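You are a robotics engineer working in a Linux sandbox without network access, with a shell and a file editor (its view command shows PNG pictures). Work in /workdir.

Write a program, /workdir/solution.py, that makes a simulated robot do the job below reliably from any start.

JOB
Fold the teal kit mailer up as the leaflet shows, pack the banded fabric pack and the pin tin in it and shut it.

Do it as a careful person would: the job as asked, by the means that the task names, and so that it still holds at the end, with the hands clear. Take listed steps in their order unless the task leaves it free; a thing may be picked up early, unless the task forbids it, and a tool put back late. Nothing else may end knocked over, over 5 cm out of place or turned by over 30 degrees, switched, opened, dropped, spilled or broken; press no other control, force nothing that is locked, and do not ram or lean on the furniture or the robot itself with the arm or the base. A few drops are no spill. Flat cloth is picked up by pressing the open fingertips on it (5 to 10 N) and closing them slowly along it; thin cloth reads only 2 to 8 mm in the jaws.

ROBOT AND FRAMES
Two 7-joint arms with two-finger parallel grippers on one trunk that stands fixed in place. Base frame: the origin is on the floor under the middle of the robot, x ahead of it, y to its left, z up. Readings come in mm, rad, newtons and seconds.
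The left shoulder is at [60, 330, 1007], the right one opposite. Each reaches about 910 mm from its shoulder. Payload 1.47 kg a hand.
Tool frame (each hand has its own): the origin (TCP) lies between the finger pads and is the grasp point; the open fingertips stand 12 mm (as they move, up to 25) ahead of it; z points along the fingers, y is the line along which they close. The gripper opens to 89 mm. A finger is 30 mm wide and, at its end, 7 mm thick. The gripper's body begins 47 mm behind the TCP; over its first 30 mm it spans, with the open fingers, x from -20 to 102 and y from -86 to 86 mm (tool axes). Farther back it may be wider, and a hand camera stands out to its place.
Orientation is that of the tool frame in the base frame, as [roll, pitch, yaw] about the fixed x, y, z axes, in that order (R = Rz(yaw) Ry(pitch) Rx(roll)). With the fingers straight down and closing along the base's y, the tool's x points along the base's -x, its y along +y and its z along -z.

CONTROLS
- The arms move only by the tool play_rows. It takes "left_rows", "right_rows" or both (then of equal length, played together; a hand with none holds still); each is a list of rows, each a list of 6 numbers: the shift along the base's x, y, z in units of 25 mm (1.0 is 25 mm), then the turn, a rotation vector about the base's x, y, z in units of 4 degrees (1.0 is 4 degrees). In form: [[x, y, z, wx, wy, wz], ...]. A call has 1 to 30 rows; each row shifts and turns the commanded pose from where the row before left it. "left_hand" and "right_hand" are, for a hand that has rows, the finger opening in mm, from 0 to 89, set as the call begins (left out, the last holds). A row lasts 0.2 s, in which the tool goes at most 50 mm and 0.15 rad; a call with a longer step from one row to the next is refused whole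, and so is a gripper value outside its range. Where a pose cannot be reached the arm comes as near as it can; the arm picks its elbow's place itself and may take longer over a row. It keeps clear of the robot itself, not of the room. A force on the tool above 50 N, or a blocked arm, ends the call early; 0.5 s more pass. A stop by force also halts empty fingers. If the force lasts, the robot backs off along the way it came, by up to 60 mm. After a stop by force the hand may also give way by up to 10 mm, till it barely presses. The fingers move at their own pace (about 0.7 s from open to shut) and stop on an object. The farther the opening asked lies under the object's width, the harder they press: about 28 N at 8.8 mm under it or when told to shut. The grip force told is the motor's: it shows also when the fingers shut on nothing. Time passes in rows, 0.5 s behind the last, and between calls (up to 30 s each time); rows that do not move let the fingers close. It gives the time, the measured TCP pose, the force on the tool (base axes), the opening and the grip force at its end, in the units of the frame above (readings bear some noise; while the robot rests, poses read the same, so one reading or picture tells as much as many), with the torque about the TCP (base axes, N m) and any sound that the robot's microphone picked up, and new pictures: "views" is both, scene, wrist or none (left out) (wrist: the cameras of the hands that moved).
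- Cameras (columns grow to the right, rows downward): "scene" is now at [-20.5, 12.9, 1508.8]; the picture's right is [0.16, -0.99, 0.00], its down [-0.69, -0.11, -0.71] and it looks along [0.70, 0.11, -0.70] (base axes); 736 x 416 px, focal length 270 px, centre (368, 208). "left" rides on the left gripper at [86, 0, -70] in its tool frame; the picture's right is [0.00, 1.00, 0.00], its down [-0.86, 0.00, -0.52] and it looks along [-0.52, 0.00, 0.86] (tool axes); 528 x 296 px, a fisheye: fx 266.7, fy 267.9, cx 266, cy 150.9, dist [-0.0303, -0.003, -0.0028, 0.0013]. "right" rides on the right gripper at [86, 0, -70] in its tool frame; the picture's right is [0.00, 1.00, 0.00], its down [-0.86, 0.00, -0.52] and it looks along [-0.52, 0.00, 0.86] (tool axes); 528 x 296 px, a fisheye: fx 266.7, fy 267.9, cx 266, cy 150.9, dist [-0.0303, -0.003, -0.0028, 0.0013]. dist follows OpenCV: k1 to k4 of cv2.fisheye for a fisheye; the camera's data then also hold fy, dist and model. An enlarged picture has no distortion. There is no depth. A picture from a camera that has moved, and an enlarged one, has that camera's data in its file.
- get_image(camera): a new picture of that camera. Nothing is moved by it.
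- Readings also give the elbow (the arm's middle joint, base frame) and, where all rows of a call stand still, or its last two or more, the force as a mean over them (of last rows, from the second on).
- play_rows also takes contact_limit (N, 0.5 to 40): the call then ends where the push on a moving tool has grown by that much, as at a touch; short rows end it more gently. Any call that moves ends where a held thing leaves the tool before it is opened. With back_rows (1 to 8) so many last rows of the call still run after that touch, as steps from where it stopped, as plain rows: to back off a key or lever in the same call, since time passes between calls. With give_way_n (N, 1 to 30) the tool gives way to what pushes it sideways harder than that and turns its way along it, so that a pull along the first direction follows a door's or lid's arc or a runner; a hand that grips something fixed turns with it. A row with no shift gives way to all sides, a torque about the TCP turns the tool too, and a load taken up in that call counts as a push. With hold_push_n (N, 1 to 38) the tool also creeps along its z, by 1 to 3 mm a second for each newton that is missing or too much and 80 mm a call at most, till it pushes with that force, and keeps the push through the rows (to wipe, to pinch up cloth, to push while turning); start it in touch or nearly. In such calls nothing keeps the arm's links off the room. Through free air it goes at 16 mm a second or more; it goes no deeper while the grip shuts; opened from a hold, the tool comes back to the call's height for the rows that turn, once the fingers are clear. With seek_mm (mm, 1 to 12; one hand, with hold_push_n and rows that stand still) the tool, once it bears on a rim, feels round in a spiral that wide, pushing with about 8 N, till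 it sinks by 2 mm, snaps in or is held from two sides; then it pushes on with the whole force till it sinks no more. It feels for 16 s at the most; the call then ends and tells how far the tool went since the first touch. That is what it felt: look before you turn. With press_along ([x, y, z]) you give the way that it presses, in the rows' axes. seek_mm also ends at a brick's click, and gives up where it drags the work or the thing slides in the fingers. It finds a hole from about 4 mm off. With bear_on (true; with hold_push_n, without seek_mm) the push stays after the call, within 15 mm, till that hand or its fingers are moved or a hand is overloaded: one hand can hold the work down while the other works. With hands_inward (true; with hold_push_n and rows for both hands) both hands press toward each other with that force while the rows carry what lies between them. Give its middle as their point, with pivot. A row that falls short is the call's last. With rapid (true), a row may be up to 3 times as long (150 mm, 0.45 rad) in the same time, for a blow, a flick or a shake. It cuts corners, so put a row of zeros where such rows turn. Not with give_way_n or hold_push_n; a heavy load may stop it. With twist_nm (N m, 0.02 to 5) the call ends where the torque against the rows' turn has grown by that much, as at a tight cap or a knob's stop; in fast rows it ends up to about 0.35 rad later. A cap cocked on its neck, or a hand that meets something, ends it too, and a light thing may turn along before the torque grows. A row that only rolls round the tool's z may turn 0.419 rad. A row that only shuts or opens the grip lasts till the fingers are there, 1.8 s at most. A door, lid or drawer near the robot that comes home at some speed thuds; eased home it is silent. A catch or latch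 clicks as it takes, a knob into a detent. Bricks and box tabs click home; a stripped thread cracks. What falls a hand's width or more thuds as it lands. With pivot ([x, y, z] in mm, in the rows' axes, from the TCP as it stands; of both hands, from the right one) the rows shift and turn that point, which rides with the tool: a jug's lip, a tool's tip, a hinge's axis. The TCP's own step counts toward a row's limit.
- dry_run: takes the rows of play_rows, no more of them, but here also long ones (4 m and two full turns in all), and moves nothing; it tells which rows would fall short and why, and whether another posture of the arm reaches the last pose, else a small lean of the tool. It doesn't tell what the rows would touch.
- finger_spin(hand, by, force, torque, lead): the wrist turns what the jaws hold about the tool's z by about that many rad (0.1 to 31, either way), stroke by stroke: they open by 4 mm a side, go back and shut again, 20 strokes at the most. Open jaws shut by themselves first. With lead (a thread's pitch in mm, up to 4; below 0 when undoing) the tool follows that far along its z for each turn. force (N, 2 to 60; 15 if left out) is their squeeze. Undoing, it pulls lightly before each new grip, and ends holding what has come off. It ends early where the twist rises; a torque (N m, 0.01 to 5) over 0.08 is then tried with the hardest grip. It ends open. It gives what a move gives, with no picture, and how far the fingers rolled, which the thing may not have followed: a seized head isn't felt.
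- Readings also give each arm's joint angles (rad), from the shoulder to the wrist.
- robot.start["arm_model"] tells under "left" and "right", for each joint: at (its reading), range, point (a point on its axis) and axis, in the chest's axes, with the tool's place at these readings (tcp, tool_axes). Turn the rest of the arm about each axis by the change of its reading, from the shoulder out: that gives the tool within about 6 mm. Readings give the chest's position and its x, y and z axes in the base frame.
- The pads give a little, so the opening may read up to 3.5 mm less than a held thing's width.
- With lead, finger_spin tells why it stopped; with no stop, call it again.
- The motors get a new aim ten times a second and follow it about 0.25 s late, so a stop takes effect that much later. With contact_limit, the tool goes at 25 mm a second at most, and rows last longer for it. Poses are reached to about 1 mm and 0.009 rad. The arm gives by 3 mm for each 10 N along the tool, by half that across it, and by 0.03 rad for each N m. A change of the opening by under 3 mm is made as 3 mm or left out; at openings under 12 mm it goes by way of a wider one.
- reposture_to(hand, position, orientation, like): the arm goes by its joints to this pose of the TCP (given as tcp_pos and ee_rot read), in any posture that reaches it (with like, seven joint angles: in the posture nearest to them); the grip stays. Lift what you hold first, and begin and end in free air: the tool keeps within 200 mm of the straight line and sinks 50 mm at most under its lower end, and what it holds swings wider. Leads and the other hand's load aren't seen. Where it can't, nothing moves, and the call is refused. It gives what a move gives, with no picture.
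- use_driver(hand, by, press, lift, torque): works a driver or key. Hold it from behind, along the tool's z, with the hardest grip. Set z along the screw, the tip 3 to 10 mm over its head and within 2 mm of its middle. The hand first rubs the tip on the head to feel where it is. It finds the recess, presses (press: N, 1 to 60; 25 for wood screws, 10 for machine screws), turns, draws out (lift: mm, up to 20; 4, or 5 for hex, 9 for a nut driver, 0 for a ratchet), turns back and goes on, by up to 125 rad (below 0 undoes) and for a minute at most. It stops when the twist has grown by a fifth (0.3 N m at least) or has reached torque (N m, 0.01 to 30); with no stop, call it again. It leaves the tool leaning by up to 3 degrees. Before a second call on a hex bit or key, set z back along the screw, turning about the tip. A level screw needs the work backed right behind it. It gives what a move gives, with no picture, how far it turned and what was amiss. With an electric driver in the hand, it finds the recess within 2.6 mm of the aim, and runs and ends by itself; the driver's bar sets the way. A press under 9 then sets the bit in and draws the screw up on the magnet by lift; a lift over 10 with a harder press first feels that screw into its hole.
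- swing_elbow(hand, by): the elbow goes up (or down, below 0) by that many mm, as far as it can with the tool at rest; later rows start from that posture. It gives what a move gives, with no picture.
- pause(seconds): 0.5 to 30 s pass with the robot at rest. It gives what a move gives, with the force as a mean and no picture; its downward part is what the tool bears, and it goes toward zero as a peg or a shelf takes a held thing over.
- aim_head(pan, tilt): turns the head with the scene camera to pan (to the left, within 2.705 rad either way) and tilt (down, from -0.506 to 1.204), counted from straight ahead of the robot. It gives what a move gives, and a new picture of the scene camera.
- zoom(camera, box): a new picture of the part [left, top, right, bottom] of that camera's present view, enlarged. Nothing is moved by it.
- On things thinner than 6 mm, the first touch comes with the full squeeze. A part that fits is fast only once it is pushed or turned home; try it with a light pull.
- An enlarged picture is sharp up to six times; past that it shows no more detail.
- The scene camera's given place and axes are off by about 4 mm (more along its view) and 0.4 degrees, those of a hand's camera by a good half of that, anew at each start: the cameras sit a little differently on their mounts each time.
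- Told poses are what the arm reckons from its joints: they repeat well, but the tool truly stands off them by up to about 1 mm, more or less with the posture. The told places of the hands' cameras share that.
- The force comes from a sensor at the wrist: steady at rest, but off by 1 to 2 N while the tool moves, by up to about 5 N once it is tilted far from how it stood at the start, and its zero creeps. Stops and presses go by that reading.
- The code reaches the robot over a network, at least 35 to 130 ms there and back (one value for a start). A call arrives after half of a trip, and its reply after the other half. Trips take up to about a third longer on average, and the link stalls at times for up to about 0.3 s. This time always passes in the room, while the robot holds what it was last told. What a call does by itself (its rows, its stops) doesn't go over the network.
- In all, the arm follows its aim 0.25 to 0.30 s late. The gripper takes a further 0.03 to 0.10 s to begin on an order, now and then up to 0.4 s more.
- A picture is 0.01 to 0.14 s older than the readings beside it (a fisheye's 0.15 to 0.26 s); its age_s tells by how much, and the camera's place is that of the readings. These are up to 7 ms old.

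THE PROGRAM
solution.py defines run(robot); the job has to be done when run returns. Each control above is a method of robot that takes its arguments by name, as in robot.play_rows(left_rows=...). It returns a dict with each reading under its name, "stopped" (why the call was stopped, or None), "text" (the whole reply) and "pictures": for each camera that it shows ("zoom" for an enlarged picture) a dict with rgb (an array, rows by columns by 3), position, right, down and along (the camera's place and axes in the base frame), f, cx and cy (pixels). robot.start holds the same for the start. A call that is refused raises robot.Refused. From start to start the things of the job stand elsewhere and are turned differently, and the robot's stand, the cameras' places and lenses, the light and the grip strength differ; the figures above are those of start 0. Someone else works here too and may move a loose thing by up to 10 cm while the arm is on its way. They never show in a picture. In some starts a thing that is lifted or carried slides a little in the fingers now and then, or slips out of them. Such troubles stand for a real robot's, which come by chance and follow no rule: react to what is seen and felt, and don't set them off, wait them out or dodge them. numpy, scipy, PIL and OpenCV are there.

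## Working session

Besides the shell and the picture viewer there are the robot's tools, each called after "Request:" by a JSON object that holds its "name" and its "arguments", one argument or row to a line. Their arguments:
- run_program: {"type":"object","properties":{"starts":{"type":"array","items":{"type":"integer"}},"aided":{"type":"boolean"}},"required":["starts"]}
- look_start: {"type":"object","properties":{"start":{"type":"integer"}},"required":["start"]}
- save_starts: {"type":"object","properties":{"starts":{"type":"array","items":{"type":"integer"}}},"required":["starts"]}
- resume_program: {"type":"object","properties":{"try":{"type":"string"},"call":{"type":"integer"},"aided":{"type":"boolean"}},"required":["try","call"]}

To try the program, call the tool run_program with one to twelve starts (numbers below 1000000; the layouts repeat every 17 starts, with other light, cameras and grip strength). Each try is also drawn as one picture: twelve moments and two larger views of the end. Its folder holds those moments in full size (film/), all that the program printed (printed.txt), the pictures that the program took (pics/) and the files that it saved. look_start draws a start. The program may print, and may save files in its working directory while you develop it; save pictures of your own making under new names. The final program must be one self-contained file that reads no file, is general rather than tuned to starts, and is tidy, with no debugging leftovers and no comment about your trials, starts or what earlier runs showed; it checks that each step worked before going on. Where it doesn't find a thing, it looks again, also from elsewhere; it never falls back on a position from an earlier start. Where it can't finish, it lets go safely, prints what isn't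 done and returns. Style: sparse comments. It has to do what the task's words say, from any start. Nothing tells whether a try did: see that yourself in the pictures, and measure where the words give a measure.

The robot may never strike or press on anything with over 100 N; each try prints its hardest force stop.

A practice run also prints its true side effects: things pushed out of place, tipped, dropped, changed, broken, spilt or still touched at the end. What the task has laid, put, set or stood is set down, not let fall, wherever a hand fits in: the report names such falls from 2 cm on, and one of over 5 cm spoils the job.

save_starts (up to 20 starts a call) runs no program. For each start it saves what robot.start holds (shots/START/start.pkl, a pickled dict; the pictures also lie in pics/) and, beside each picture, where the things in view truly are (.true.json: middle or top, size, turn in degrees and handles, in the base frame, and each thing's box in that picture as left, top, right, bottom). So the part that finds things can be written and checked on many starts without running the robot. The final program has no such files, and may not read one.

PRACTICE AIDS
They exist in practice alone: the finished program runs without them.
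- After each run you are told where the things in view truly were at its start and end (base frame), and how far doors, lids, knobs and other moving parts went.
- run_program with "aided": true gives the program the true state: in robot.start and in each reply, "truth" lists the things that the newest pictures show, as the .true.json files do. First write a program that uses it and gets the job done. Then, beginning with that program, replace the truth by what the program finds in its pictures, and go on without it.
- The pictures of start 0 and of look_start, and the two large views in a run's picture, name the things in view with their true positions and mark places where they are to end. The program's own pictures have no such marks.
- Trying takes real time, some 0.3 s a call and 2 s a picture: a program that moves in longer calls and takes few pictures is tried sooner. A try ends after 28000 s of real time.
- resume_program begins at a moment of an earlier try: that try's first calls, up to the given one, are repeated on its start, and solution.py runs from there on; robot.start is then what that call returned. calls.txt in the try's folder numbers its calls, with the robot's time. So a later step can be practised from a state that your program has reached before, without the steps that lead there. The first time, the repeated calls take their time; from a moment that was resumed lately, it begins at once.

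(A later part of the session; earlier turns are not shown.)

```bash
cd /workdir; cat dev/build.sh; ls runs | tail -15; cat runs/063_start1023/log.txt | head -150
```

```text
#!/bin/bash
# build.sh final | build.sh [extra dev lines]
cd /workdir/dev
cat a_motion.py b_blank.py c_vision.py d_poses.py e_job.py > final.py
if [ "$1" == final ]; then cp final.py ../solution.py; else { cat final.py z_dev.py; echo "$1"; } > ../solution.py; fi
python3 -m py_compile ../solution.py && rm -rf ../__pycache__
062_start1009
062_start1010
062_start1011
063_start1012
063_start1013
063_start1014
063_start1015
063_start1016
063_start1017
063_start1018
063_start1023
063_start1024
063_start1025
063_start1026
063_start1027
== #0 calibrate ()
#1 t4 calibrate.park l p[400. 360. 981.] F[ 0. -0.  0.] w88.7 
#2 t7 calibrate.park r p[ 401. -360.  980.] F[0. 0. 0.] w88.7   !! dq [-1.7  0.1  1.   0.3  0.5 -0.3  2.2] from [ 415. -206. 1069.]
#3 t8 _run_code.calibrate  
#4 t11 _run_code.calibrate l p[490. 148. 817.] F[-0. -1.  0.] w0.0 r p[ 490. -148.  816.] F[-1.  1. -0.] w0.0 
   = match dark reach 22 -> [-3.  -1.9  0. ] yaw 0.0 fit 0.748 (0.0s)
   = match dark reach 22 -> [-1.1  0.   0. ] yaw 0.0 fit 0.699 (0.0s)
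#7 t14 _run_code.calibrate l p[399. 360. 980.] F[-0.  0. -0.] w0.0 r p[ 399. -360.  980.] F[-0. -0.  0.] w0.0 
#8 t15 calibrate.stand_off l p[ 340.  470. 1000.] F[ 0. -0.  0.] w0.0 r p[ 340. -470. 1000.] F[-0.  0.  0.] w0.0 
== #9 set_aside ('left',)
STATE (9, ('set_aside', 'left'), {'correction': [[0.99999, 0.00377, -0.00115, -0.19047], [-0.00377, 0.99999, -0.00349, 5.49348], [0.00114, 0.0035, 0.99999, 3.77841], [0.0, 0.0, 0.0, 1.0]], 'edge': 397.0, 'box': [[1.0, 0.0, 0.0, 477.0], [0.0, 1.0, 0.0, 0.0], [0.0, 0.0, 1.0, 740.0], [0.0, 0.0, 0.0, 1.0]], 'folds': {}})
#10 t18 pick.park l p[400. 360. 980.] F[0. 0. 0.] w0.0 
#11 t19 find_item.stand_off l p[ 339.  470. 1000.] F[ 0. -0.  0.] w0.0 
   = match pink reach 85 -> [345.9 232.5 740. ] yaw -90.3 fit 0.119 (0.3s)
   = match pink reach 85 -> [345.9 232.5 740. ] yaw 89.9 fit 0.119 (0.3s)
   = match pink reach 85 -> [386.6 511.2 740. ] yaw -34.0 fit 0.059 (0.3s)
   = match pink reach 85 -> [622.2 256.6 740. ] yaw -56.3 fit 0.243 (0.3s)
   = match pink reach 85 -> [583.8 313.4 740. ] yaw -55.9 fit 0.430 (0.3s)
   = match pink reach 85 -> [660.  536.2 740. ] yaw -55.4 fit 0.040 (0.3s)
   = match pink reach 85 -> [657.2 201.6 740. ] yaw 6.3 fit 0.014 (0.3s)
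   = match pink reach 85 -> [803.4 370.6 740. ] yaw 4.0 fit 0.080 (0.3s)
   = match pink reach 85 -> [804.4 503.8 740. ] yaw 0.0 fit 0.131 (0.3s)
   = match pink reach 6 -> [583.2 312.9 740. ] yaw -55.9 fit 0.504 (0.0s)
   > #13 fabric pack [583.2 312.9] 124.1 err [-2.8  0.9] 0.1
   > #13 fabric pack [583.2 312.9] 124.1 err [-2.8  0.9] 0.1
#14 t25 set_aside.pick l p[585. 310. 878.] F[-0.  0. -0.] w79.9 
   = match pink reach 6 -> [583.2 312.9 740. ] yaw 124.1 fit 0.484 (0.0s)
   > #15 fabric pack [583.2 312.9] 124.1 err [-2.8  0.9] 0.1
#16 t28 set_aside.pick l p[585. 310. 792.] F[0. 0. 0.] w79.9 
#17 t29 set_aside.pick l p[585. 310. 768.] F[-0. -0.  0.] w79.9 
#18 t32 pick.grip l p[585. 310. 768.] F[ 0. -0.  0.] w52.0 
#19 t34 _run_code.set_aside l p[475. 466. 780.] F[ 0. -0. -0.] w52.0 
#20 t36 _run_code.set_aside l p[476. 466. 768.] F[ 0. -0.  0.] w52.0 
#21 t38 leave.grip l p[476. 466. 768.] F[ 0. -0. -0.] w76.2 
#22 t39 set_aside.leave l p[467. 453. 866.] F[ 0.  0. -0.] w76.2 
#23 t40 set_aside.leave l p[467. 513. 910.] F[ 0. -0. -0.] w76.2 
#24 t42 set_aside.leave l p[399. 360. 980.] F[ 0. -0.  0.] w76.2 
#25 t45 leave.park l p[400. 360. 981.] F[ 0. -0.  0.] w76.2 
== #25 set_aside ('right',)
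STATE (25, ('set_aside', 'right'), {'correction': [[0.99999, 0.00377, -0.00115, -0.19047], [-0.00377, 0.99999, -0.00349, 5.49348], [0.00114, 0.0035, 0.99999, 3.77841], [0.0, 0.0, 0.0, 1.0]], 'edge': 397.0, 'box': [[1.0, 0.0, 0.0, 477.0], [0.0, 1.0, 0.0, 0.0], [0.0, 0.0, 1.0, 740.0], [0.0, 0.0, 0.0, 1.0]], 'folds': {}})
#26 t48 pick.park r p[ 400. -360.  980.] F[ 0. -0.  0.] w0.0   !! dq [ 2.1 -1.  -0.9 -0.2 -1.1  0.8 -0.2] from [ 340. -470. 1000.]
#27 t50 find_item.stand_off r p[ 339. -470. 1000.] F[-0.  0.  0.] w0.0 
   = match label reach 85 -> [ 404.7 -258.4  740. ] yaw -87.3 fit 0.099 (0.1s)
   = match label reach 85 -> [ 405.3 -376.9  740. ] yaw -88.7 fit 0.106 (0.1s)
   = match label reach 85 -> [ 405.6 -456.6  740. ] yaw -89.4 fit 0.074 (0.1s)
   = match label reach 85 -> [ 603.8 -262.8  740. ] yaw 93.0 fit 0.086 (0.1s)
   = match label reach 85 -> [ 615.9 -327.8  740. ] yaw -85.1 fit 0.580 (0.1s)
   = match label reach 85 -> [ 592.2 -470.   740. ] yaw -13.6 fit 0.053 (0.1s)
   = match label reach 85 -> [ 773.1 -140.9  740. ] yaw -49.4 fit 0.107 (0.1s)
   = match label reach 85 -> [ 722.2 -288.4  740. ] yaw 20.0 fit 0.031 (0.1s)
   = match label reach 85 -> [ 664.4 -526.9  740. ] yaw -43.6 fit 0.046 (0.1s)
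   = match label reach 6 -> [ 615.4 -327.8  740. ] yaw -86.3 fit 0.773 (0.0s)
   > #29 pin tin [ 615.4 -327.8] -86.3 err [-1.6 -0.8] -0.3
   > #29 pin tin [ 615.4 -327.8] -86.3 err [-1.6 -0.8] -0.3
#30 t53 set_aside.pick r p[ 616. -324.  880.] F[ 0. -0.  0.] w70.0 
   = match label reach 6 -> [ 615.4 -327.3  740. ] yaw -85.1 fit 0.784 (0.0s)
   > #31 pin tin [ 615.4 -327.3] -85.1 err [-1.6 -0.3] 0.9
#32 t55 set_aside.pick r p[ 615. -324.  793.] F[ 0. -0.  0.] w70.0 
#33 t56 set_aside.pick r p[ 616. -324.  769.] F[ 0. -0.  0.] w70.0 
#34 t58 pick.grip r p[ 615. -324.  769.] F[ 0. -0.  0.] w42.5 
#35 t61 _run_code.set_aside r p[ 474. -467.  782.] F[ 0. -0.  0.] w42.5 
#36 t63 _run_code.set_aside r p[ 475. -467.  769.] F[ 0. -0.  0.] w42.5 
#37 t64 leave.grip r p[ 475. -467.  769.] F[ 0. -0.  0.] w66.0 
#38 t66 set_aside.leave r p[ 467. -454.  867.] F[ 0. -0.  0.] w66.0 
#39 t66 set_aside.leave r p[ 467. -513.  910.] F[ 0. -0.  0.] w66.0 
#40 t68 set_aside.leave r p[ 400. -361.  981.] F[0. 0. 0.] w66.0 
#41 t71 leave.park r p[ 400. -360.  979.] F[-0. -0.  0.] w66.0   !! dq [-1.9  1.   1.2  0.1  1.1 -0.8  1. ] from [ 400. -361.  981.]
== #41 slide_blank ()
STATE (41, ('slide_blank',), {'correction': [[0.99999, 0.00377, -0.00115, -0.19047], [-0.00377, 0.99999, -0.00349, 5.49348], [0.00114, 0.0035, 0.99999, 3.77841], [0.0, 0.0, 0.0, 1.0]], 'edge': 397.0, 'box': [[1.0, 0.0, 0.0, 477.0], [0.0, 1.0, 0.0, 0.0], [0.0, 0.0, 1.0, 740.0], [0.0, 0.0, 0.0, 1.0]], 'folds': {}})
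#42 t73 slide_blank.stand_off l p[ 340.  470. 1000.] F[-0. -0. -0.] w76.2 r p[ 340. -470. 1000.] F[ 0. -0.  0.] w66.0 
   = match teal reach 220 -> [574.7  17.2 740. ] yaw -49.3 fit 0.220 (4.5s)
   = match teal reach 120 -> [575.2  17.2 740. ] yaw -49.3 fit 0.240 (1.3s)
   = match teal reach 6 -> [575.2  17.2 740. ] yaw -49.3 fit 0.240 (0.1s)
   > #44 box [575.2  17.2] -49.3 err [-1.8  0.2] -0.3 est  | 
#45 t82 _run_code.slide_blank l p[612.  86. 774.] F[ 0. -0. -0.] w0.0 r p[ 612. -108.  774.] F[-0.  0.  0.] w0.0 
#46 t84 _run_code.slide_blank l p[612.  86. 770.] F[-3.  1.  8.] w0.0 r p[ 612. -108.  769.] F[-2. -2.  7.] w0.0 
#47 t90 _run_code.slide_blank l p[502.  96. 770.] F[ 3. -0.  6.] w0.0 r p[503. -99. 769.] F[ 3. -1.  8.] w0.0 
#48 t91 slide_blank.ease l p[498.  96. 805.] F[-0. -1.  0.] w0.0 r p[499. -99. 804.] F[-0.  0. -0.] w0.0 
#49 t94 slide_blank.stand_off l p[ 340.  470. 1001.] F[ 0. -0.  0.] w0.0 r p[ 340. -470. 1000.] F[-0.  0. -0.] w0.0 
   = match teal reach 120 -> [481.6  27.1 740. ] yaw -50.3 fit 0.226 (1.4s)
   = match teal reach 6 -> [481.6  27.1 740. ] yaw -50.3 fit 0.226 (0.1s)
   > #50 box [481.6  27.1] -50.3 err [-1.4  0.1] -0.3 est  | 
#51 t99 _run_code.slide_blank l p[517.  97. 777.] F[ 0. -0.  0.] w0.0 r p[503. -96. 777.] F[-0.  0.  0.] w0.0 
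#52 t101 _run_code.slide_blank l p[517.  97. 770.] F[-2.  1.  8.] w0.0 r p[502. -96. 768.] F[-4. -1.  9.] w0.0 
#53 t106 _run_code.slide_blank l p[415.  81. 770.] F[4. 1. 7.] w0.0 r p[530. -80. 768.] F[-3.  0.  7.] w0.0 
#54 t108 slide_blank.ease l p[411.  81. 805.] F[ 0. -0.  0.] w0.0 r p[530. -81. 804.] F[-0.  0.  0.] w0.0 
#55 t111 slide_blank.stand_off l p[339. 470. 999.] F[ 0. -0.  0.] w0.0 r p[ 340. -470. 1000.] F[-0.  0. -0.] w0.0 
   = match teal reach 120 -> [473.   27.2 740. ] yaw -39.2 fit 0.233 (1.4s)
   = match teal reach 6 -> [473.   27.2 740. ] yaw -39.2 fit 0.233 (0.1s)
   > #56 box [473.   27.2] -39.2 err [-2.   0.2] -0.2 est  | 
#57 t116 _run_code.slide_blank l p[512. 103. 774.] F[ 0. -0.  0.] w0.0 r p[497. -90. 776.] F[0. 0. 0.] w0.0 
#58 t118 _run_code.slide_blank l p[511. 103. 770.] F[-3. -0.  8.] w0.0 r p[498. -91. 768.] F[-3. -1.  9.] w0.0 
#59 t122 _run_code.slide_blank l p[416.  80. 770.] F[4. 2. 8.] w0.0 r p[532. -82. 768.] F[-2. -1.  8.] w0.0 
#60 t124 slide_blank.ease l p[411.  80. 805.] F[-0. -0. -0.] w0.0 r p[531. -83. 804.] F[-0.  1.  0.] w0.0 
#61 t126 slide_blank.stand_off l p[340. 470. 999.] F[-0.  0. -0.] w0.0 r p[ 341. -470. 1000.] F[-0.  0. -0.] w0.0 
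   = match teal reach 120 -> [462.3  17.9 740. ] yaw -22.2 fit 0.228 (1.4s)
   = match teal reach 6 -> [462.3  17.9 740. ] yaw -22.2 fit 0.228 (0.1s)
   > #62 box [462.3  17.9] -22.2 err [-1.7 -0.1] -0.2 est  | 
#63 t132 _run_code.slide_blank l p[501. 104. 774.] F[-0. -0. -0.] w0.0 r p[494. -91. 775.] F[0. 0. 0.] w0.0 
#64 t133 _run_code.slide_blank l p[501. 104. 770.] F[-3.  1.  8.] w0.0 r p[494. -92. 768.] F[-3. -1.  7.] w0.0 
#65 t138 _run_code.slide_blank l p[430.  87. 770.] F[4. 2. 8.] w0.0 r p[521. -89. 768.] F[-2.  1.  8.] w0.0 
#66 t139 slide_blank.ease l p[424.  88. 804.] F[ 0. -0.  0.] w0.0 r p[520. -90. 804.] F[-0.  0. -0.] w0.0 
#67 t142 slide_blank.stand_off l p[ 340.  470. 1000.] F[ 0. -1. -0.] w0.0 r p[ 340. -471. 1000.] F[-0.  1. -0.] w0.0 
   = match teal reach 120 -> [450.8   4.2 740. ] yaw -6.0 fit 0.227 (1.3s)
   = match teal reach 6 -> [450.8   4.2 740. ] yaw -6.0 fit 0.227 (0.1s)
   > #68 box [450.8   4.2] -6.0 err [-1.2  0.2] 0.0 est  | 
#69 t148 _run_code.slide_blank l p[482.  98. 774.] F[-0. -0.  0.] w0.0 r p[489. -97. 775.] F[-1.  1.  0.] w0.0 
#70 t150 _run_code.slide_blank l p[482.  98. 770.] F[-2.  0.  9.] w0.0 r p[490. -97. 768.] F[-1. -0.  7.] w0.0 
#71 t151 _run_code.slide_blank l p[461.  97. 770.] F[4. 0. 7.] w0.0 r p[492. -97. 768.] F[-3.  1.  9.] w0.0 
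#72 t153 slide_blank.ease l p[456.  98. 805.] F[ 0. -0.  0.] w0.0 r p[491. -97. 804.] F[-0.  1.  0.] w0.0 
#73 t156 slide_blank.stand_off l p[339. 470. 999.] F[-0. -1.  0.] w0.0 r p[ 340. -471.  999.] F[ 0.  1. -0.] w0.0 
   = match teal reach 120 -> [443.5  -0.3 740. ] yaw -0.8 fit 0.226 (1.4s)
   = match teal reach 6 -> [443.5  -0.3 740. ] yaw -0.8 fit 0.226 (0.1s)
   > #74 box [443.5  -0.3] -0.8 err [-1.5  0.7] 0.2 est  | 
== #74 fold_front ()
STATE (74, ('fold_front',), {'correction': [[0.99999, 0.00377, -0.00115, -0.19047], [-0.00377, 0.99999, -0.00349, 5.49348], [0.00114, 0.0035, 0.99999, 3.77841], [0.0, 0.0, 0.0, 1.0]], 'edge': 397.0, 'box': [[0.9999, 0.0135, 0.0, 443.5049], [-0.0135, 0.9999, 0.0, -0.2672], [0.0, 0.0, 1.0, 740.0], [0.0, 0.0, 0.0, 1.0]], 'folds': {}})
#75 t162 fold_front.park l p[400. 360. 980.] F[-0. -0.  0.] w0.0   !! dq [ 2.9 -1.7 -2.6 -0.1  0.4 -0.1 -0. ] from [339. 470. 999.]
#76 t164 fold_front.park r p[ 400. -360.  980.] F[ 0.  0. -0.] w0.0   !! dq [ 0.8 -0.1 -0.3  0.2 -0.2 -0.4  0.6] from [ 340. -471.  999.]
   = match teal reach 120 -> [443.5  -0.3 740. ] yaw -0.8 fit 0.226 (1.3s)
   = match teal reach 6 -> [443.5  -0.3 740. ] yaw -0.8 fit 0.226 (0.1s)
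   > #77 box [443.5  -0.3] -0.8 err [-1.5  0.7] 0.2 est fro=0 | 
#78 t168 fold_front.hold_down l p[466.  50. 772.] F[-0. -0.  1.] w0.0 
#79 t171 hold_down.press l p[468.  51. 765.] F[-8.  3. 23.] w0.0 
#80 t174 _run_code.fold_front r p[289. -52. 711.] F[-1.  0. -0.] w0.0 
#81 t178 _run_code.fold_front r p[389. -53. 798.] F[-3.  1.  2.] w0.0 
#82 t182 fold_front.press r p[401. -53. 788.] F[-4.  0.  5.] w0.0 
#83 t212 fold_front.wait  
#84 t213 fold_front.ease r p[386. -54. 799.] F[-2.  0.  0.] w0.0 
#85 t216 _run_code.fold_front r p[329. -52. 792.] F[-0.  0. -0.] w0.0 
#86 t217 fold_front.ease l p[467.  52. 792.] F[-0. -0.  0.] w0.0 r p[299. -72. 832.] F[-0.  0. -0.] w0.0 
#87 t218 fold_front.leave l p[467.  79. 846.] F[-0. -0.  0.] w0.0 
#88 t220 fold_front.leave l p[467. 138. 910.] F[-0. -0.  0.] w0.0 
#89 t222 fold_front.leave l p[400. 360. 980.] F[0. 0. 0.] w0.0 
#90 t223 leave.park l p[400. 361. 980.] F[-0. -0. -0.] w0.0 
#91 t224 fold_front.leave r p[ 274. -101.  878.] F[-0.  0. -1.] w0.0 
#92 t225 fold_front.leave r p[ 274. -162.  910.] F[-1.  0.  0.] w0.0 
#93 t227 fold_front.leave r p[ 400. -360.  980.] F[0. 0. 0.] w0.0 
#94 t232 leave.park r p[ 400. -360.  980.] F[0. 0. 0.] w0.0   !! dq [-2.2  0.4  1.5  0.4 -2.2  2.6  2. ] from [ 400. -360.  980.]
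   = match teal reach 120 -> [447.5  -1.  740. ] yaw 0.4 fit 0.273 (1.3s)
   = match teal reach 6 -> [447.5  -1.  740. ] yaw 0.4 fit 0.247 (0.1s)
   > #95 box [447.5  -1. ] 0.4 err [-1.5  1. ] -0.6 est fro=80 | fro=81
== #95 raise_back ()
STATE (95, ('raise_back',), {'correction': [[0.99999, 0.00377, -0.00115, -0.19047], [-0.00377, 0.99999, -0.00349, 5.49348], [0.00114, 0.0035, 0.99999, 3.77841], [0.0, 0.0, 0.0, 1.0]], 'edge': 397.0, 'box': [[1.0, -0.0072, 0.0, 447.5012], [0.0072, 1.0, 0.0, -0.9746], [0.0, 0.0, 1.0, 740.0], [0.0, 0.0, 0.0, 1.0]], 'folds': {'front': 80}})
#96 t236 raise_back.park l p[400. 360. 980.] F[-0.  0.  0.] w0.0 
#97 t239 hold_front.park r p[ 400. -360.  979.] F[0. 0. 0.] w0.0   !! dq [-1.1 -0.6  0.8 -0.1  0.7  0.4  0.9] from [ 400. -360.  980.]
   = match teal reach 120 -> [448.  -1. 740.] yaw 0.4 fit 0.256 (1.3s)
   = match teal reach 6 -> [447.5  -1.  740. ] yaw 0.4 fit 0.229 (0.1s)
   > #98 box [447.5  -1. ] 0.4 err [-1.5  1. ] -0.6 est fro=80 | fro=81
#99 t242 raise_back.hold_front r p[374. -67. 836.] F[-1.  0. -0.] w40.1 
#100 t244 raise_back.hold_front r p[383. -46. 785.] F[-1.  0. -0.] w40.1 
```

```bash
cd /workdir; cat dev/a_motion.py dev/b_blank.py
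```

```text
"""Folds the teal kit mailer, packs the fabric pack and the pin tin in it and shuts it.

Lengths are in mm and angles in degrees. Poses are 4x4 matrices.
"""
from collections import namedtuple
from contextlib import suppress

import cv2
import numpy as np
from scipy.optimize import least_squares
from scipy.spatial.transform import Rotation

L, R = 'left', 'right'
SIDE, OTHER = {L: 1, R: -1}, {L: R, R: L}
X, Y, Z = np.eye(3)
inv = np.linalg.inv
TOP = 740.


class Trouble(Exception):
    pass


def check(good, complaint):
    if not good:
        raise Trouble(complaint)


def vec(*a):
    return np.array(a, float)


def unit(a):
    return a / np.linalg.norm(a)


def sin(deg):
    return np.sin(np.radians(deg))


def cos(deg):
    return np.cos(np.radians(deg))


def span(a, b, step):
    return np.linspace(a, b, max(1, int(np.ceil(abs(b - a) / step))) + 1)[1:]


def shift(x=0., y=0., z=0.):
    T = np.eye(4)
    T[:3, 3] = x, y, z
    return T


def turn(axis, deg, about=(0, 0, 0)):
    T = np.eye(4)
    T[:3, :3] = cv2.Rodrigues(unit(axis) * np.radians(deg))[0]
    T[:3, 3] = about - T[:3, :3] @ about
    return T


def apply(T, points):
    return np.asarray(points, float) @ T[:3, :3].T + T[:3, 3]


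def yaw(T):
    return np.degrees(np.arctan2(T[1, 0], T[0, 0]))


def gap(a, b):
    return np.linalg.norm((a - b)[:3, 3])


# The hands

FINGERTIP = np.array([(x, y, 24.6) for x in (-15, 15) for y in (-4.5, 4.5)]
                     + [(x, y, 17) for x in (-11, 11) for y in (-13, 13)])


def tip(opening):
    return float(np.interp(opening, [0, 20, 40, 60, 75, 89], [24.6, 25, 24.1, 21, 17.2, 12]))


def tool(point, along, camera, at=(0, 0, 0)):
    """Pose with the fingers along `along`, the camera to the side `camera` and the tool point `at` on `point`."""
    z = unit(along)
    x = unit(camera - z * np.dot(camera, z))
    T = np.eye(4)
    T[:3, :3] = np.column_stack([x, np.cross(z, x), z])
    T[:3, 3] = point - T[:3, :3] @ at
    return T


def against(point, normal, along, camera):
    """Pose of the shut fingers, their tip over `point` and just touching the face with this outward normal."""
    T = tool(point, along, camera, tip(0) * Z)
    return shift(*-normal * ((apply(T, FINGERTIP) - point) @ normal).min()) @ T


def sided(T, hand):
    """A pose written for the left hand, mirrored when it is for the right one."""
    mirror = np.diag([1., SIDE[hand], 1, 1])
    return mirror @ T @ mirror


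def backed(pose, mm):
    return pose @ shift(z=-mm)


def rows_between(a, b, step):
    way, twist = (b - a)[:3, 3], Rotation.from_matrix(b[:3, :3] @ a[:3, :3].T).as_rotvec()
    count = max(1, int(np.ceil(max(np.linalg.norm(way) / step, np.linalg.norm(twist) / .13) - 1e-6)))
    return [(np.r_[way / 25, np.degrees(twist) / 4] / count).tolist()] * count


class Rig:
    def __init__(self, robot):
        self.robot, self.now, self.clicks = robot, dict(robot.start), 0
        self.aim = {hand: self.pose(hand) for hand in SIDE}

    def call(self, name, **args):
        try:
            reply = getattr(self.robot, name)(**args)
        except self.robot.Refused as why:
            raise Trouble(f'{name} was refused: {why}') from None
        self.now.update(reply)
        self.clicks += sum(line.count('click') for line in reply['text'].splitlines() if 'heard' in line)
        return reply

    def pose(self, hand):
        T = shift(*self.now[hand + '_tcp_pos'])
        T[:3, :3] = Rotation.from_euler('xyz', self.now[hand + '_ee_rot']).as_matrix()
        return T

    def force(self, hand):
        return np.array(self.now[hand + '_wrist_force'])

    def width(self, hand):
        return self.now[hand + '_gripper_width']

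    def move(self, paths, step=40, grip=None, rest=0, may_stop=False, **options):
        """Plays {hand: poses}; tells whether the robot stopped early, which is trouble unless `may_stop`."""
        grip = grip or {}
        rows = {hand: [] for hand in {**paths, **grip}}
        for hand, path in paths.items():
            for goal in np.reshape(path, (-1, 4, 4)):
                rows[hand] += rows_between(self.aim[hand], goal, step)
                self.aim[hand] = goal
        count = max(1, max(map(len, rows.values())) + rest)
        for i in range(0, count, 30):
            args = {hand + '_rows': (r + [[0.] * 6] * count)[i:min(count, i + 30)] for hand, r in rows.items()}
            args.update({hand + '_hand': float(w) for hand, w in grip.items() if i == 0})
            reply = self.call('play_rows', **args, **options)
            if reply['stopped'] or 'out of reach' in reply['text']:
                self.aim.update({hand: self.pose(hand) for hand in rows})
                check(may_stop, reply['stopped'] or 'a pose is out of reach')
                return True
        return False

    def go(self, hand, path, grip=None, **options):
        return self.move({hand: path}, grip=None if grip is None else {hand: grip}, **options)

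    def grip(self, hand, opening):
        self.move({}, grip={hand: opening}, rest=3, may_stop=True)
        return self.width(hand)

    def press(self, hand, newtons, along=-Z, rest=6, **options):
        self.go(hand, self.aim[hand], hold_push_n=newtons, press_along=along.tolist(), rest=rest, **options)
        self.aim[hand] = self.pose(hand)

    def ease(self, ways):
        """Takes pressing hands off by {hand: shift}; only in free air does the aim equal the pose again."""
        self.move({hand: shift(*way) @ self.aim[hand] for hand, way in ways.items()}, step=12, may_stop=True)
        self.aim.update({hand: self.pose(hand) for hand in ways})

    def park(self, hand, roll=0, high=240):
        """Goes by the joints to the hand's own side, with the camera turned outward by `roll`."""
        s = SIDE[hand]
        goal = sided(tool(vec(400, 360, TOP + high), -Z, vec(cos(roll), sin(roll), 0)), hand)
        self.call('reposture_to', hand=hand, position=goal[:3, 3].tolist(),
                  orientation=Rotation.from_matrix(goal[:3, :3]).as_euler('xyz').tolist(),
                  like=[.3 * s, -.4, -.4 * s, 2.4, -.2 * s, 1.1, float(s * np.radians(roll))])
        self.aim[hand] = goal if gap(goal, self.pose(hand)) < 3 else self.pose(hand)

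    def leave(self, hand, opening=None, back=60, roll=0):
        if opening:
            self.grip(hand, opening)
        away = backed(self.aim[hand], back)
        above = shift(0, SIDE[hand] * 60, max(0, TOP + 170 - away[2, 3])) @ away
        aside = tool(vec(400, 360 * SIDE[hand], TOP + 240), -Z, X)
        aside[:3, :3] = Rotation.align_vectors([-Z], [away[:3, 2]])[0].as_matrix() @ away[:3, :3]
        stuck = [self.go(hand, pose, may_stop=True) for pose in (away, above, aside)][-1]
        if stuck:
            self.go(hand, shift(z=TOP + 380 - self.aim[hand][2, 3]) @ self.aim[hand], may_stop=True)
            self.park(hand, roll, 380)
        try:
            self.park(hand, roll)
        except Trouble:
            self.park(hand)

    def wait(self, seconds):
        self.call('pause', seconds=seconds)


# The blank in its own frame: x to the lid, y to the left, z up from the table. Each panel is given
# with its parent, a point and the direction of its crease, and its outline.
CARD, MID = 3., 1.5
HALF_DEEP, HIGH, TUCK_CREASE = 56.5, 63.1, 229.1


def both(half):
    return half + [(u, -v) for u, v in half[::-1]]


PANELS = {
    'base': (None, None, None, both([(-56.5, 88.3), (56.5, 88.3)])),
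    'front': ('base', (-56.5, 0), Y, both([(-109.5, 0), (-112.4, 7.1), (-119.5, 10), (-119.5, 85), (-56.5, 85)])),
    'back': ('base', (56.5, 0), -Y, both([(56.5, 85), (119.6, 85)])),
    'lid': ('back', (119.6, 0), -Y, both([(119.6, 77.3), (229.1, 77.3)])),
    'tuck': ('lid', (229.1, 0), -Y, both([(229.1, 72), (266, 72), (276, 69.3), (283.3, 62), (286, 52)])),
}
for _hand, _s in SIDE.items():
    for _name, _parent, _v, _outline in (
            ('front ear', 'front', 85, [(-59, 85), (-117, 85), (-116, 112), (-102, 137), (-59, 137)]),
            ('back ear', 'back', 85, [(59, 85), (117, 85), (116, 112), (102, 137), (59, 137)]),
            ('outer', 'base', 88.3, [(-57.7, 88.3), (57.7, 88.3), (57.7, 151.4), (-57.7, 151.4)]),
            ('top', _hand + ' outer', 151.4, [(-57.7, 151.4), (57.7, 151.4), (57.7, 158.2), (-57.7, 158.2)]),
            ('inner', _hand + ' top', 158.2, [(-53.7, 158.2), (53.7, 158.2), (51, 220.2), (-51, 220.2)]),
            ('wing', 'lid', 77.3, [(120.5, 77.3), (135, 102), (150, 116), (170, 130), (206, 130), (223, 77.3)])):
        PANELS[f'{_hand} {_name}'] = (_parent, (0, _s * _v), _s * X, [(u, _s * v) for u, v in _outline])


def panel_pose(name, folds):
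    parent, point, axis, _ = PANELS[name]
    if parent is None:
        return np.eye(4)
    return panel_pose(parent, folds) @ turn(axis, folds.get(name, 0), (*point, MID))
```

```bash
cd /workdir; cat dev/c_vision.py dev/d_poses.py
```

```text
# Seeing

def rim(outline, step=6):
    corners = np.array([(*p, 0) for p in outline], float)
    return np.concatenate([np.linspace(a, b, int(np.linalg.norm(b - a) / step) + 1, endpoint=False)
                           for a, b in zip(corners, np.roll(corners, -1, 0))])


def oblong(u0, u1, half, high=0):
    return rim(both([(u0, half), (u1, half)]), 4) + high * Z


# An ear's lower edge is left out, as it lines up with the side panel's.
RIMS = {name: np.array([p for p in rim(panel[3]) if 'ear' not in name or abs(p[0]) > 90]) for name, panel in PANELS.items()}
LETTERING = oblong(195.5, 211.5, 57)


def carried(name):
    return [name] + [n for child, panel in PANELS.items() if panel[0] == name for n in carried(child)]


def ramp(value, low, high):
    return np.clip((value - low) / (high - low), 0, 1)


def teal(r, g, b):
    return ramp((np.minimum(g, b) - r) / (np.minimum(g, b) + 12), .05, .3)


def dark(r, g, b):
    light = np.maximum(r, g)
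    return 1 - ramp(light / np.median(light), .25, .65)


def pink(r, g, b):
    """Judged against the wood, which takes out the colour of the light."""
    warmth = np.minimum(r, g) - b
    wood = warmth >= np.percentile(warmth, 60)
    r, b = (plane * usual * np.median((g[wood] + 1) / (plane[wood] + 1)) for plane, usual in ((r, 1.2), (b, .78)))
    return ramp((np.minimum(r, b) - g) / (np.maximum(r, g) + 20), -.12, .12)


def label(r, g, b):
    """High on the tin's white label, low on its gold rim."""
    light, yellow = np.minimum(r, b), (np.minimum(r, g) - b) / (g + 20)
    light, yellow = light / np.median(light), yellow - np.median(yellow)
    return (ramp(light, .9, 1.35) * ramp(-yellow, -.06, .06) - ramp(yellow, .03, .22)) / 2


class View:
    def __init__(self, picture, correction=np.eye(4)):
        self.picture, self.eye = picture, apply(correction, picture['position'])
        self.axes = correction[:3, :3] @ np.transpose([picture[k] for k in ('right', 'down', 'along')])
        self.planes = cv2.split(picture['rgb'].astype(np.float32))

    def project(self, points):
        p, ray = self.picture, (points - self.eye) @ self.axes
        if p.get('model') == 'fisheye':
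            off = np.hypot(ray[..., :1], ray[..., 1:2]) + 1e-9
            angle = np.arctan2(off, ray[..., 2:])
            scale = angle * np.polyval([*p['dist'][::-1], 1], angle ** 2) / off
        else:
            scale = 1 / np.maximum(ray[..., 2:], 1)
        return ray[..., :2] * scale * (p['f'], p.get('fy', p['f'])) + (p['cx'] - .5, p['cy'] - .5)

    def sample(self, image, points):
        return cv2.remap(image, self.project(points).astype(np.float32), None, cv2.INTER_LINEAR)

    def slope(self, tint, blur, point):
        """The tint's gradient, blurred by `blur` mm at that point and scaled to 1 on a clean edge."""
        sigma = max(.8, blur * self.picture['f'] / np.linalg.norm(point - self.eye))
        image = cv2.GaussianBlur(tint(*self.planes).astype(np.float32), (0, 0), sigma)
        return np.dstack(np.gradient(image)[::-1]) * np.float32(2.5 * sigma)

    def contrast(self, slope, loops, shifts=np.zeros((1, 3))):
        """For each shift, how clearly the tint begins at these closed lines."""
        normals = []
        for loop in loops:
            q = self.project(loop)
            n = (np.roll(q, -1, 0) - np.roll(q, 1, 0))[:, ::-1] * (1, -1)
            normals.append(-np.sign((n * (q - q.mean(0))).sum()) * n / (np.linalg.norm(n, axis=1)[:, None] + 1e-6))
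        return (self.sample(slope, np.concatenate(loops) + shifts[:, None]) * np.concatenate(normals)).sum(2).mean(1)

    def match(self, tint, loops, pose, reach, swing, blur):
        """Shifts and turns `pose` on the level till the loops fit; gives it with its contrast."""
        points = np.concatenate(loops)
        middle = points.mean(0)
        size = np.linalg.norm((points - middle)[:, :2], axis=1).mean()
        while blur > .3:
            slope, notch = self.slope(tint, max(blur, 1.2), apply(pose, middle)), np.degrees(blur / size)
            steps = blur * np.arange(-(reach // blur), reach // blur + 1)
            shifts, found = np.array([(x, y, 0) for x in steps for y in steps]), []
            for angle in notch * np.arange(-(swing // notch), swing // notch + 1):
                turned = pose @ turn(Z, angle, middle)
                fit = self.contrast(slope, [apply(turned, loop) for loop in loops], shifts)
                found.append((fit.max(), shift(*shifts[fit.argmax()]) @ turned))
            fit, pose = max(found, key=lambda f: f[0])
            reach, swing, blur = 1.6 * blur, min(swing, 1.6 * notch), blur / 2
        return pose, fit

    def faces(self, box, folds, names=PANELS):
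        """The rims of the panels' faces that are turned to the camera, in the box's frame."""
        poses = {name: panel_pose(name, folds) for name in names}
        return [apply(T, RIMS[name] + CARD * Z * (apply(inv(box @ T), self.eye)[2] > MID)) for name, T in poses.items()]

    def angle(self, box, folds, name):
        """The angle of a crease, by the rims of what it carries; that of the lid by its lettering."""
        slope = self.slope(teal, 1.6, box[:3, 3])

        def fit(angle):
            bent = {**folds, name: angle}
            if name == 'lid':
                return -self.contrast(slope, [apply(box @ panel_pose(name, bent), LETTERING)])[0]
            return self.contrast(slope, [apply(box, face) for face in self.faces(box, bent, carried(name))])[0]

        return max(range(-10, 111), key=fit)

    def fits(self, box, folds):
        """Whether nothing teal sticks out of the outline that the mailer has with these folds."""
        outside = np.ones(self.planes[0].shape, np.uint8)
        for face in self.faces(box, folds):
            cv2.fillPoly(outside, [np.int32(self.project(apply(box, face)).round())], 0)
        pixel = np.linalg.norm(box[:3, 3] - self.eye) / self.picture['f']
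        off = cv2.distanceTransform(outside, cv2.DIST_L2, 3) * pixel
        return np.sum((teal(*self.planes) > .7) & (off > 3.5) & (off < 15)) * pixel ** 2 < 150

    def table_edge(self):
        xs, ys = np.arange(280., 560), np.arange(-450., 450, 3)
        shade = np.log(self.sample(self.planes[0], np.stack(np.broadcast_arrays(xs[:, None], ys, TOP), -1)) + 5)
        rise = np.median(shade[6:] - shade[:-6], axis=1)
        last = np.flatnonzero(rise > .4 * rise.max()).max(initial=0)
        check(last > 5, 'the edge of the table is not seen')
        return xs[last - 5 + np.argmax(rise[last - 5:last + 1])] + 3


# Hand poses in the box's frame

def front_push(angle, out=50):
    point = apply(panel_pose('front', {'front': angle}), (-HALF_DEEP - out, -45, 0))
    return tool(point, vec(.55, .65, -1), X, (15, 0, tip(0)))


def front_grip(hand, wall):
    grip = tool(vec(-HALF_DEEP - 45, 45, MID), vec(cos(22), -sin(22), 0), Y)
    return sided(panel_pose('front', {'front': wall}) @ grip, hand)


def wing_hold(back):
    slant = np.interp(back, [0, 38, 70], [-10, 12, 20])
    return panel_pose('lid', {'back': back}) @ tool(vec(190, 112, MID), vec(-sin(slant), -cos(slant), 0), -X)


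def back_push(angle):
    wall = panel_pose('back', {'back': angle})
    off, lean, out = (np.interp(angle, [76, 135], k) for k in ([15, 50], [63, 55], [46, 38]))
    along = wall[:3, :3] @ vec(-cos(off) * cos(lean), -cos(off) * sin(lean), sin(off))
    return against(apply(wall, (HALF_DEEP + out, 66, 0)), -wall[:3, 2], along, X)


def ear_push(hand, end, angle):
    if end == 'back':
        wall, u = np.interp(angle, [-35, 20, 90, 155], [72, 88, 88, 76]), HALF_DEEP + np.interp(angle, [-30, 40], [28, 18])
        along = vec(np.interp(angle, [-30, 0, 60, 155], [-.1, .1, .2, .35]), np.interp(angle, [60, 120], [-1.3, -.8]), -1)
    else:
        wall, u, along = 86, -HALF_DEEP - 22, vec(0, -.6, -1)
    ear = panel_pose(f'left {end} ear', {end: wall, f'left {end} ear': angle})
    point = apply(ear, (u, 85 + np.interp(angle, [0, 50, 100, 155], [36, 31, 36, 40]), 0))
    return sided(against(point, -ear[:3, 2], along, -X), hand)


def roll_push(hand, fold, opening=0):
    """Pose whose inward finger bears on the inner wall when the side's three creases add up to `fold`."""
    rolled = max(0, fold - 90) / 2
    wall = panel_pose('left inner', {'left outer': min(fold, 90), 'left top': rolled, 'left inner': rolled})
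    out = np.interp(fold, [180, 245, 250, 270], [40, 55, 56, 50])
    point = apply(wall, (np.interp(fold, [30, 100], [-32, 0]), 158.2 + out, 0))
    lean = np.interp(fold, [20, 90, 180, 225], [50, 25, 18, 0])
    twist = np.interp(fold, [25, 90, 180, 215], [80, 20, 10, 0])
    T = (shift(*point) @ turn(Y, np.interp(fold, [18, 50], [-25, 0])) @ turn(X, -lean)
         @ tool(0 * Z, -Z, vec(-cos(twist), -sin(twist), 0), (0, -opening / 2, tip(opening))))
    finger = apply(T, np.minimum(FINGERTIP, (99, 0, 99)) + (0, -opening / 2, tip(opening) - tip(0)))
    return sided(shift(*-wall[:3, 2] * ((finger - point) @ wall[:3, 2]).max()) @ T, hand)


def curl_push(hand, outer):
    """Open jaws round a side that has sprung back curled, with its outer wall at this angle."""
    return sided(panel_pose('left outer', {'left outer': outer - 90}) @ roll_push(L, 180, 54), hand)


def tuck_grip(hand, fold=0):
    grip = tool(vec(TUCK_CREASE + 5, 20, MID), vec(-cos(15), -sin(15), 0), Y, (15, 0, tip(0)))
    return sided(panel_pose('tuck', {'back': 89, 'tuck': fold}) @ grip, hand)


def wing_push(hand, angle):
    wing = panel_pose('left wing', {'back': 89, 'left wing': angle})
    point = apply(wing, (184, 77.3 + np.interp(angle, [0, 50, 100, 160], [34, 30, 32, 38]), 0))
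    along = vec(np.interp(angle, [-15, 60, 160], [-.25, 0, .3]), -1, -.45)
    return sided(against(point, -wing[:3, 2], along, X), hand)


def lid_push(lid, back, lean, opening=54):
    """Open jaws astride the lid's edge, the far finger on the lid, `back` mm from the tuck flap's crease."""
    point = apply(panel_pose('lid', {'back': 89, 'lid': lid}), (TUCK_CREASE - back, 0, 0))
    return tool(point, vec(-sin(lean), 0, -cos(lean)), Y, (0, opening / 2, tip(opening)))


def flap_push(lid, tuck, opening=54):
    """The same, with the near finger bending the tuck flap."""
    u, _, z = apply(panel_pose('tuck', {'tuck': tuck}), (TUCK_CREASE + 35, 0, 0))
    slope = np.degrees(np.arcsin(z / opening))
    return lid_push(lid, TUCK_CREASE - u + opening * cos(slope), 91 - lid - slope, opening)


def item_grip(width, along=vec(sin(9), 0, -cos(9))):
    T = tool(0 * Z, along, -X, tip(width) * Z)
    corners = [(x, y * (width / 2 + 4), tip(width)) for x in (-15, 15) for y in (-1, 1)]
    return shift(z=3.5 - apply(T, corners)[:, 2].min()) @ T
```

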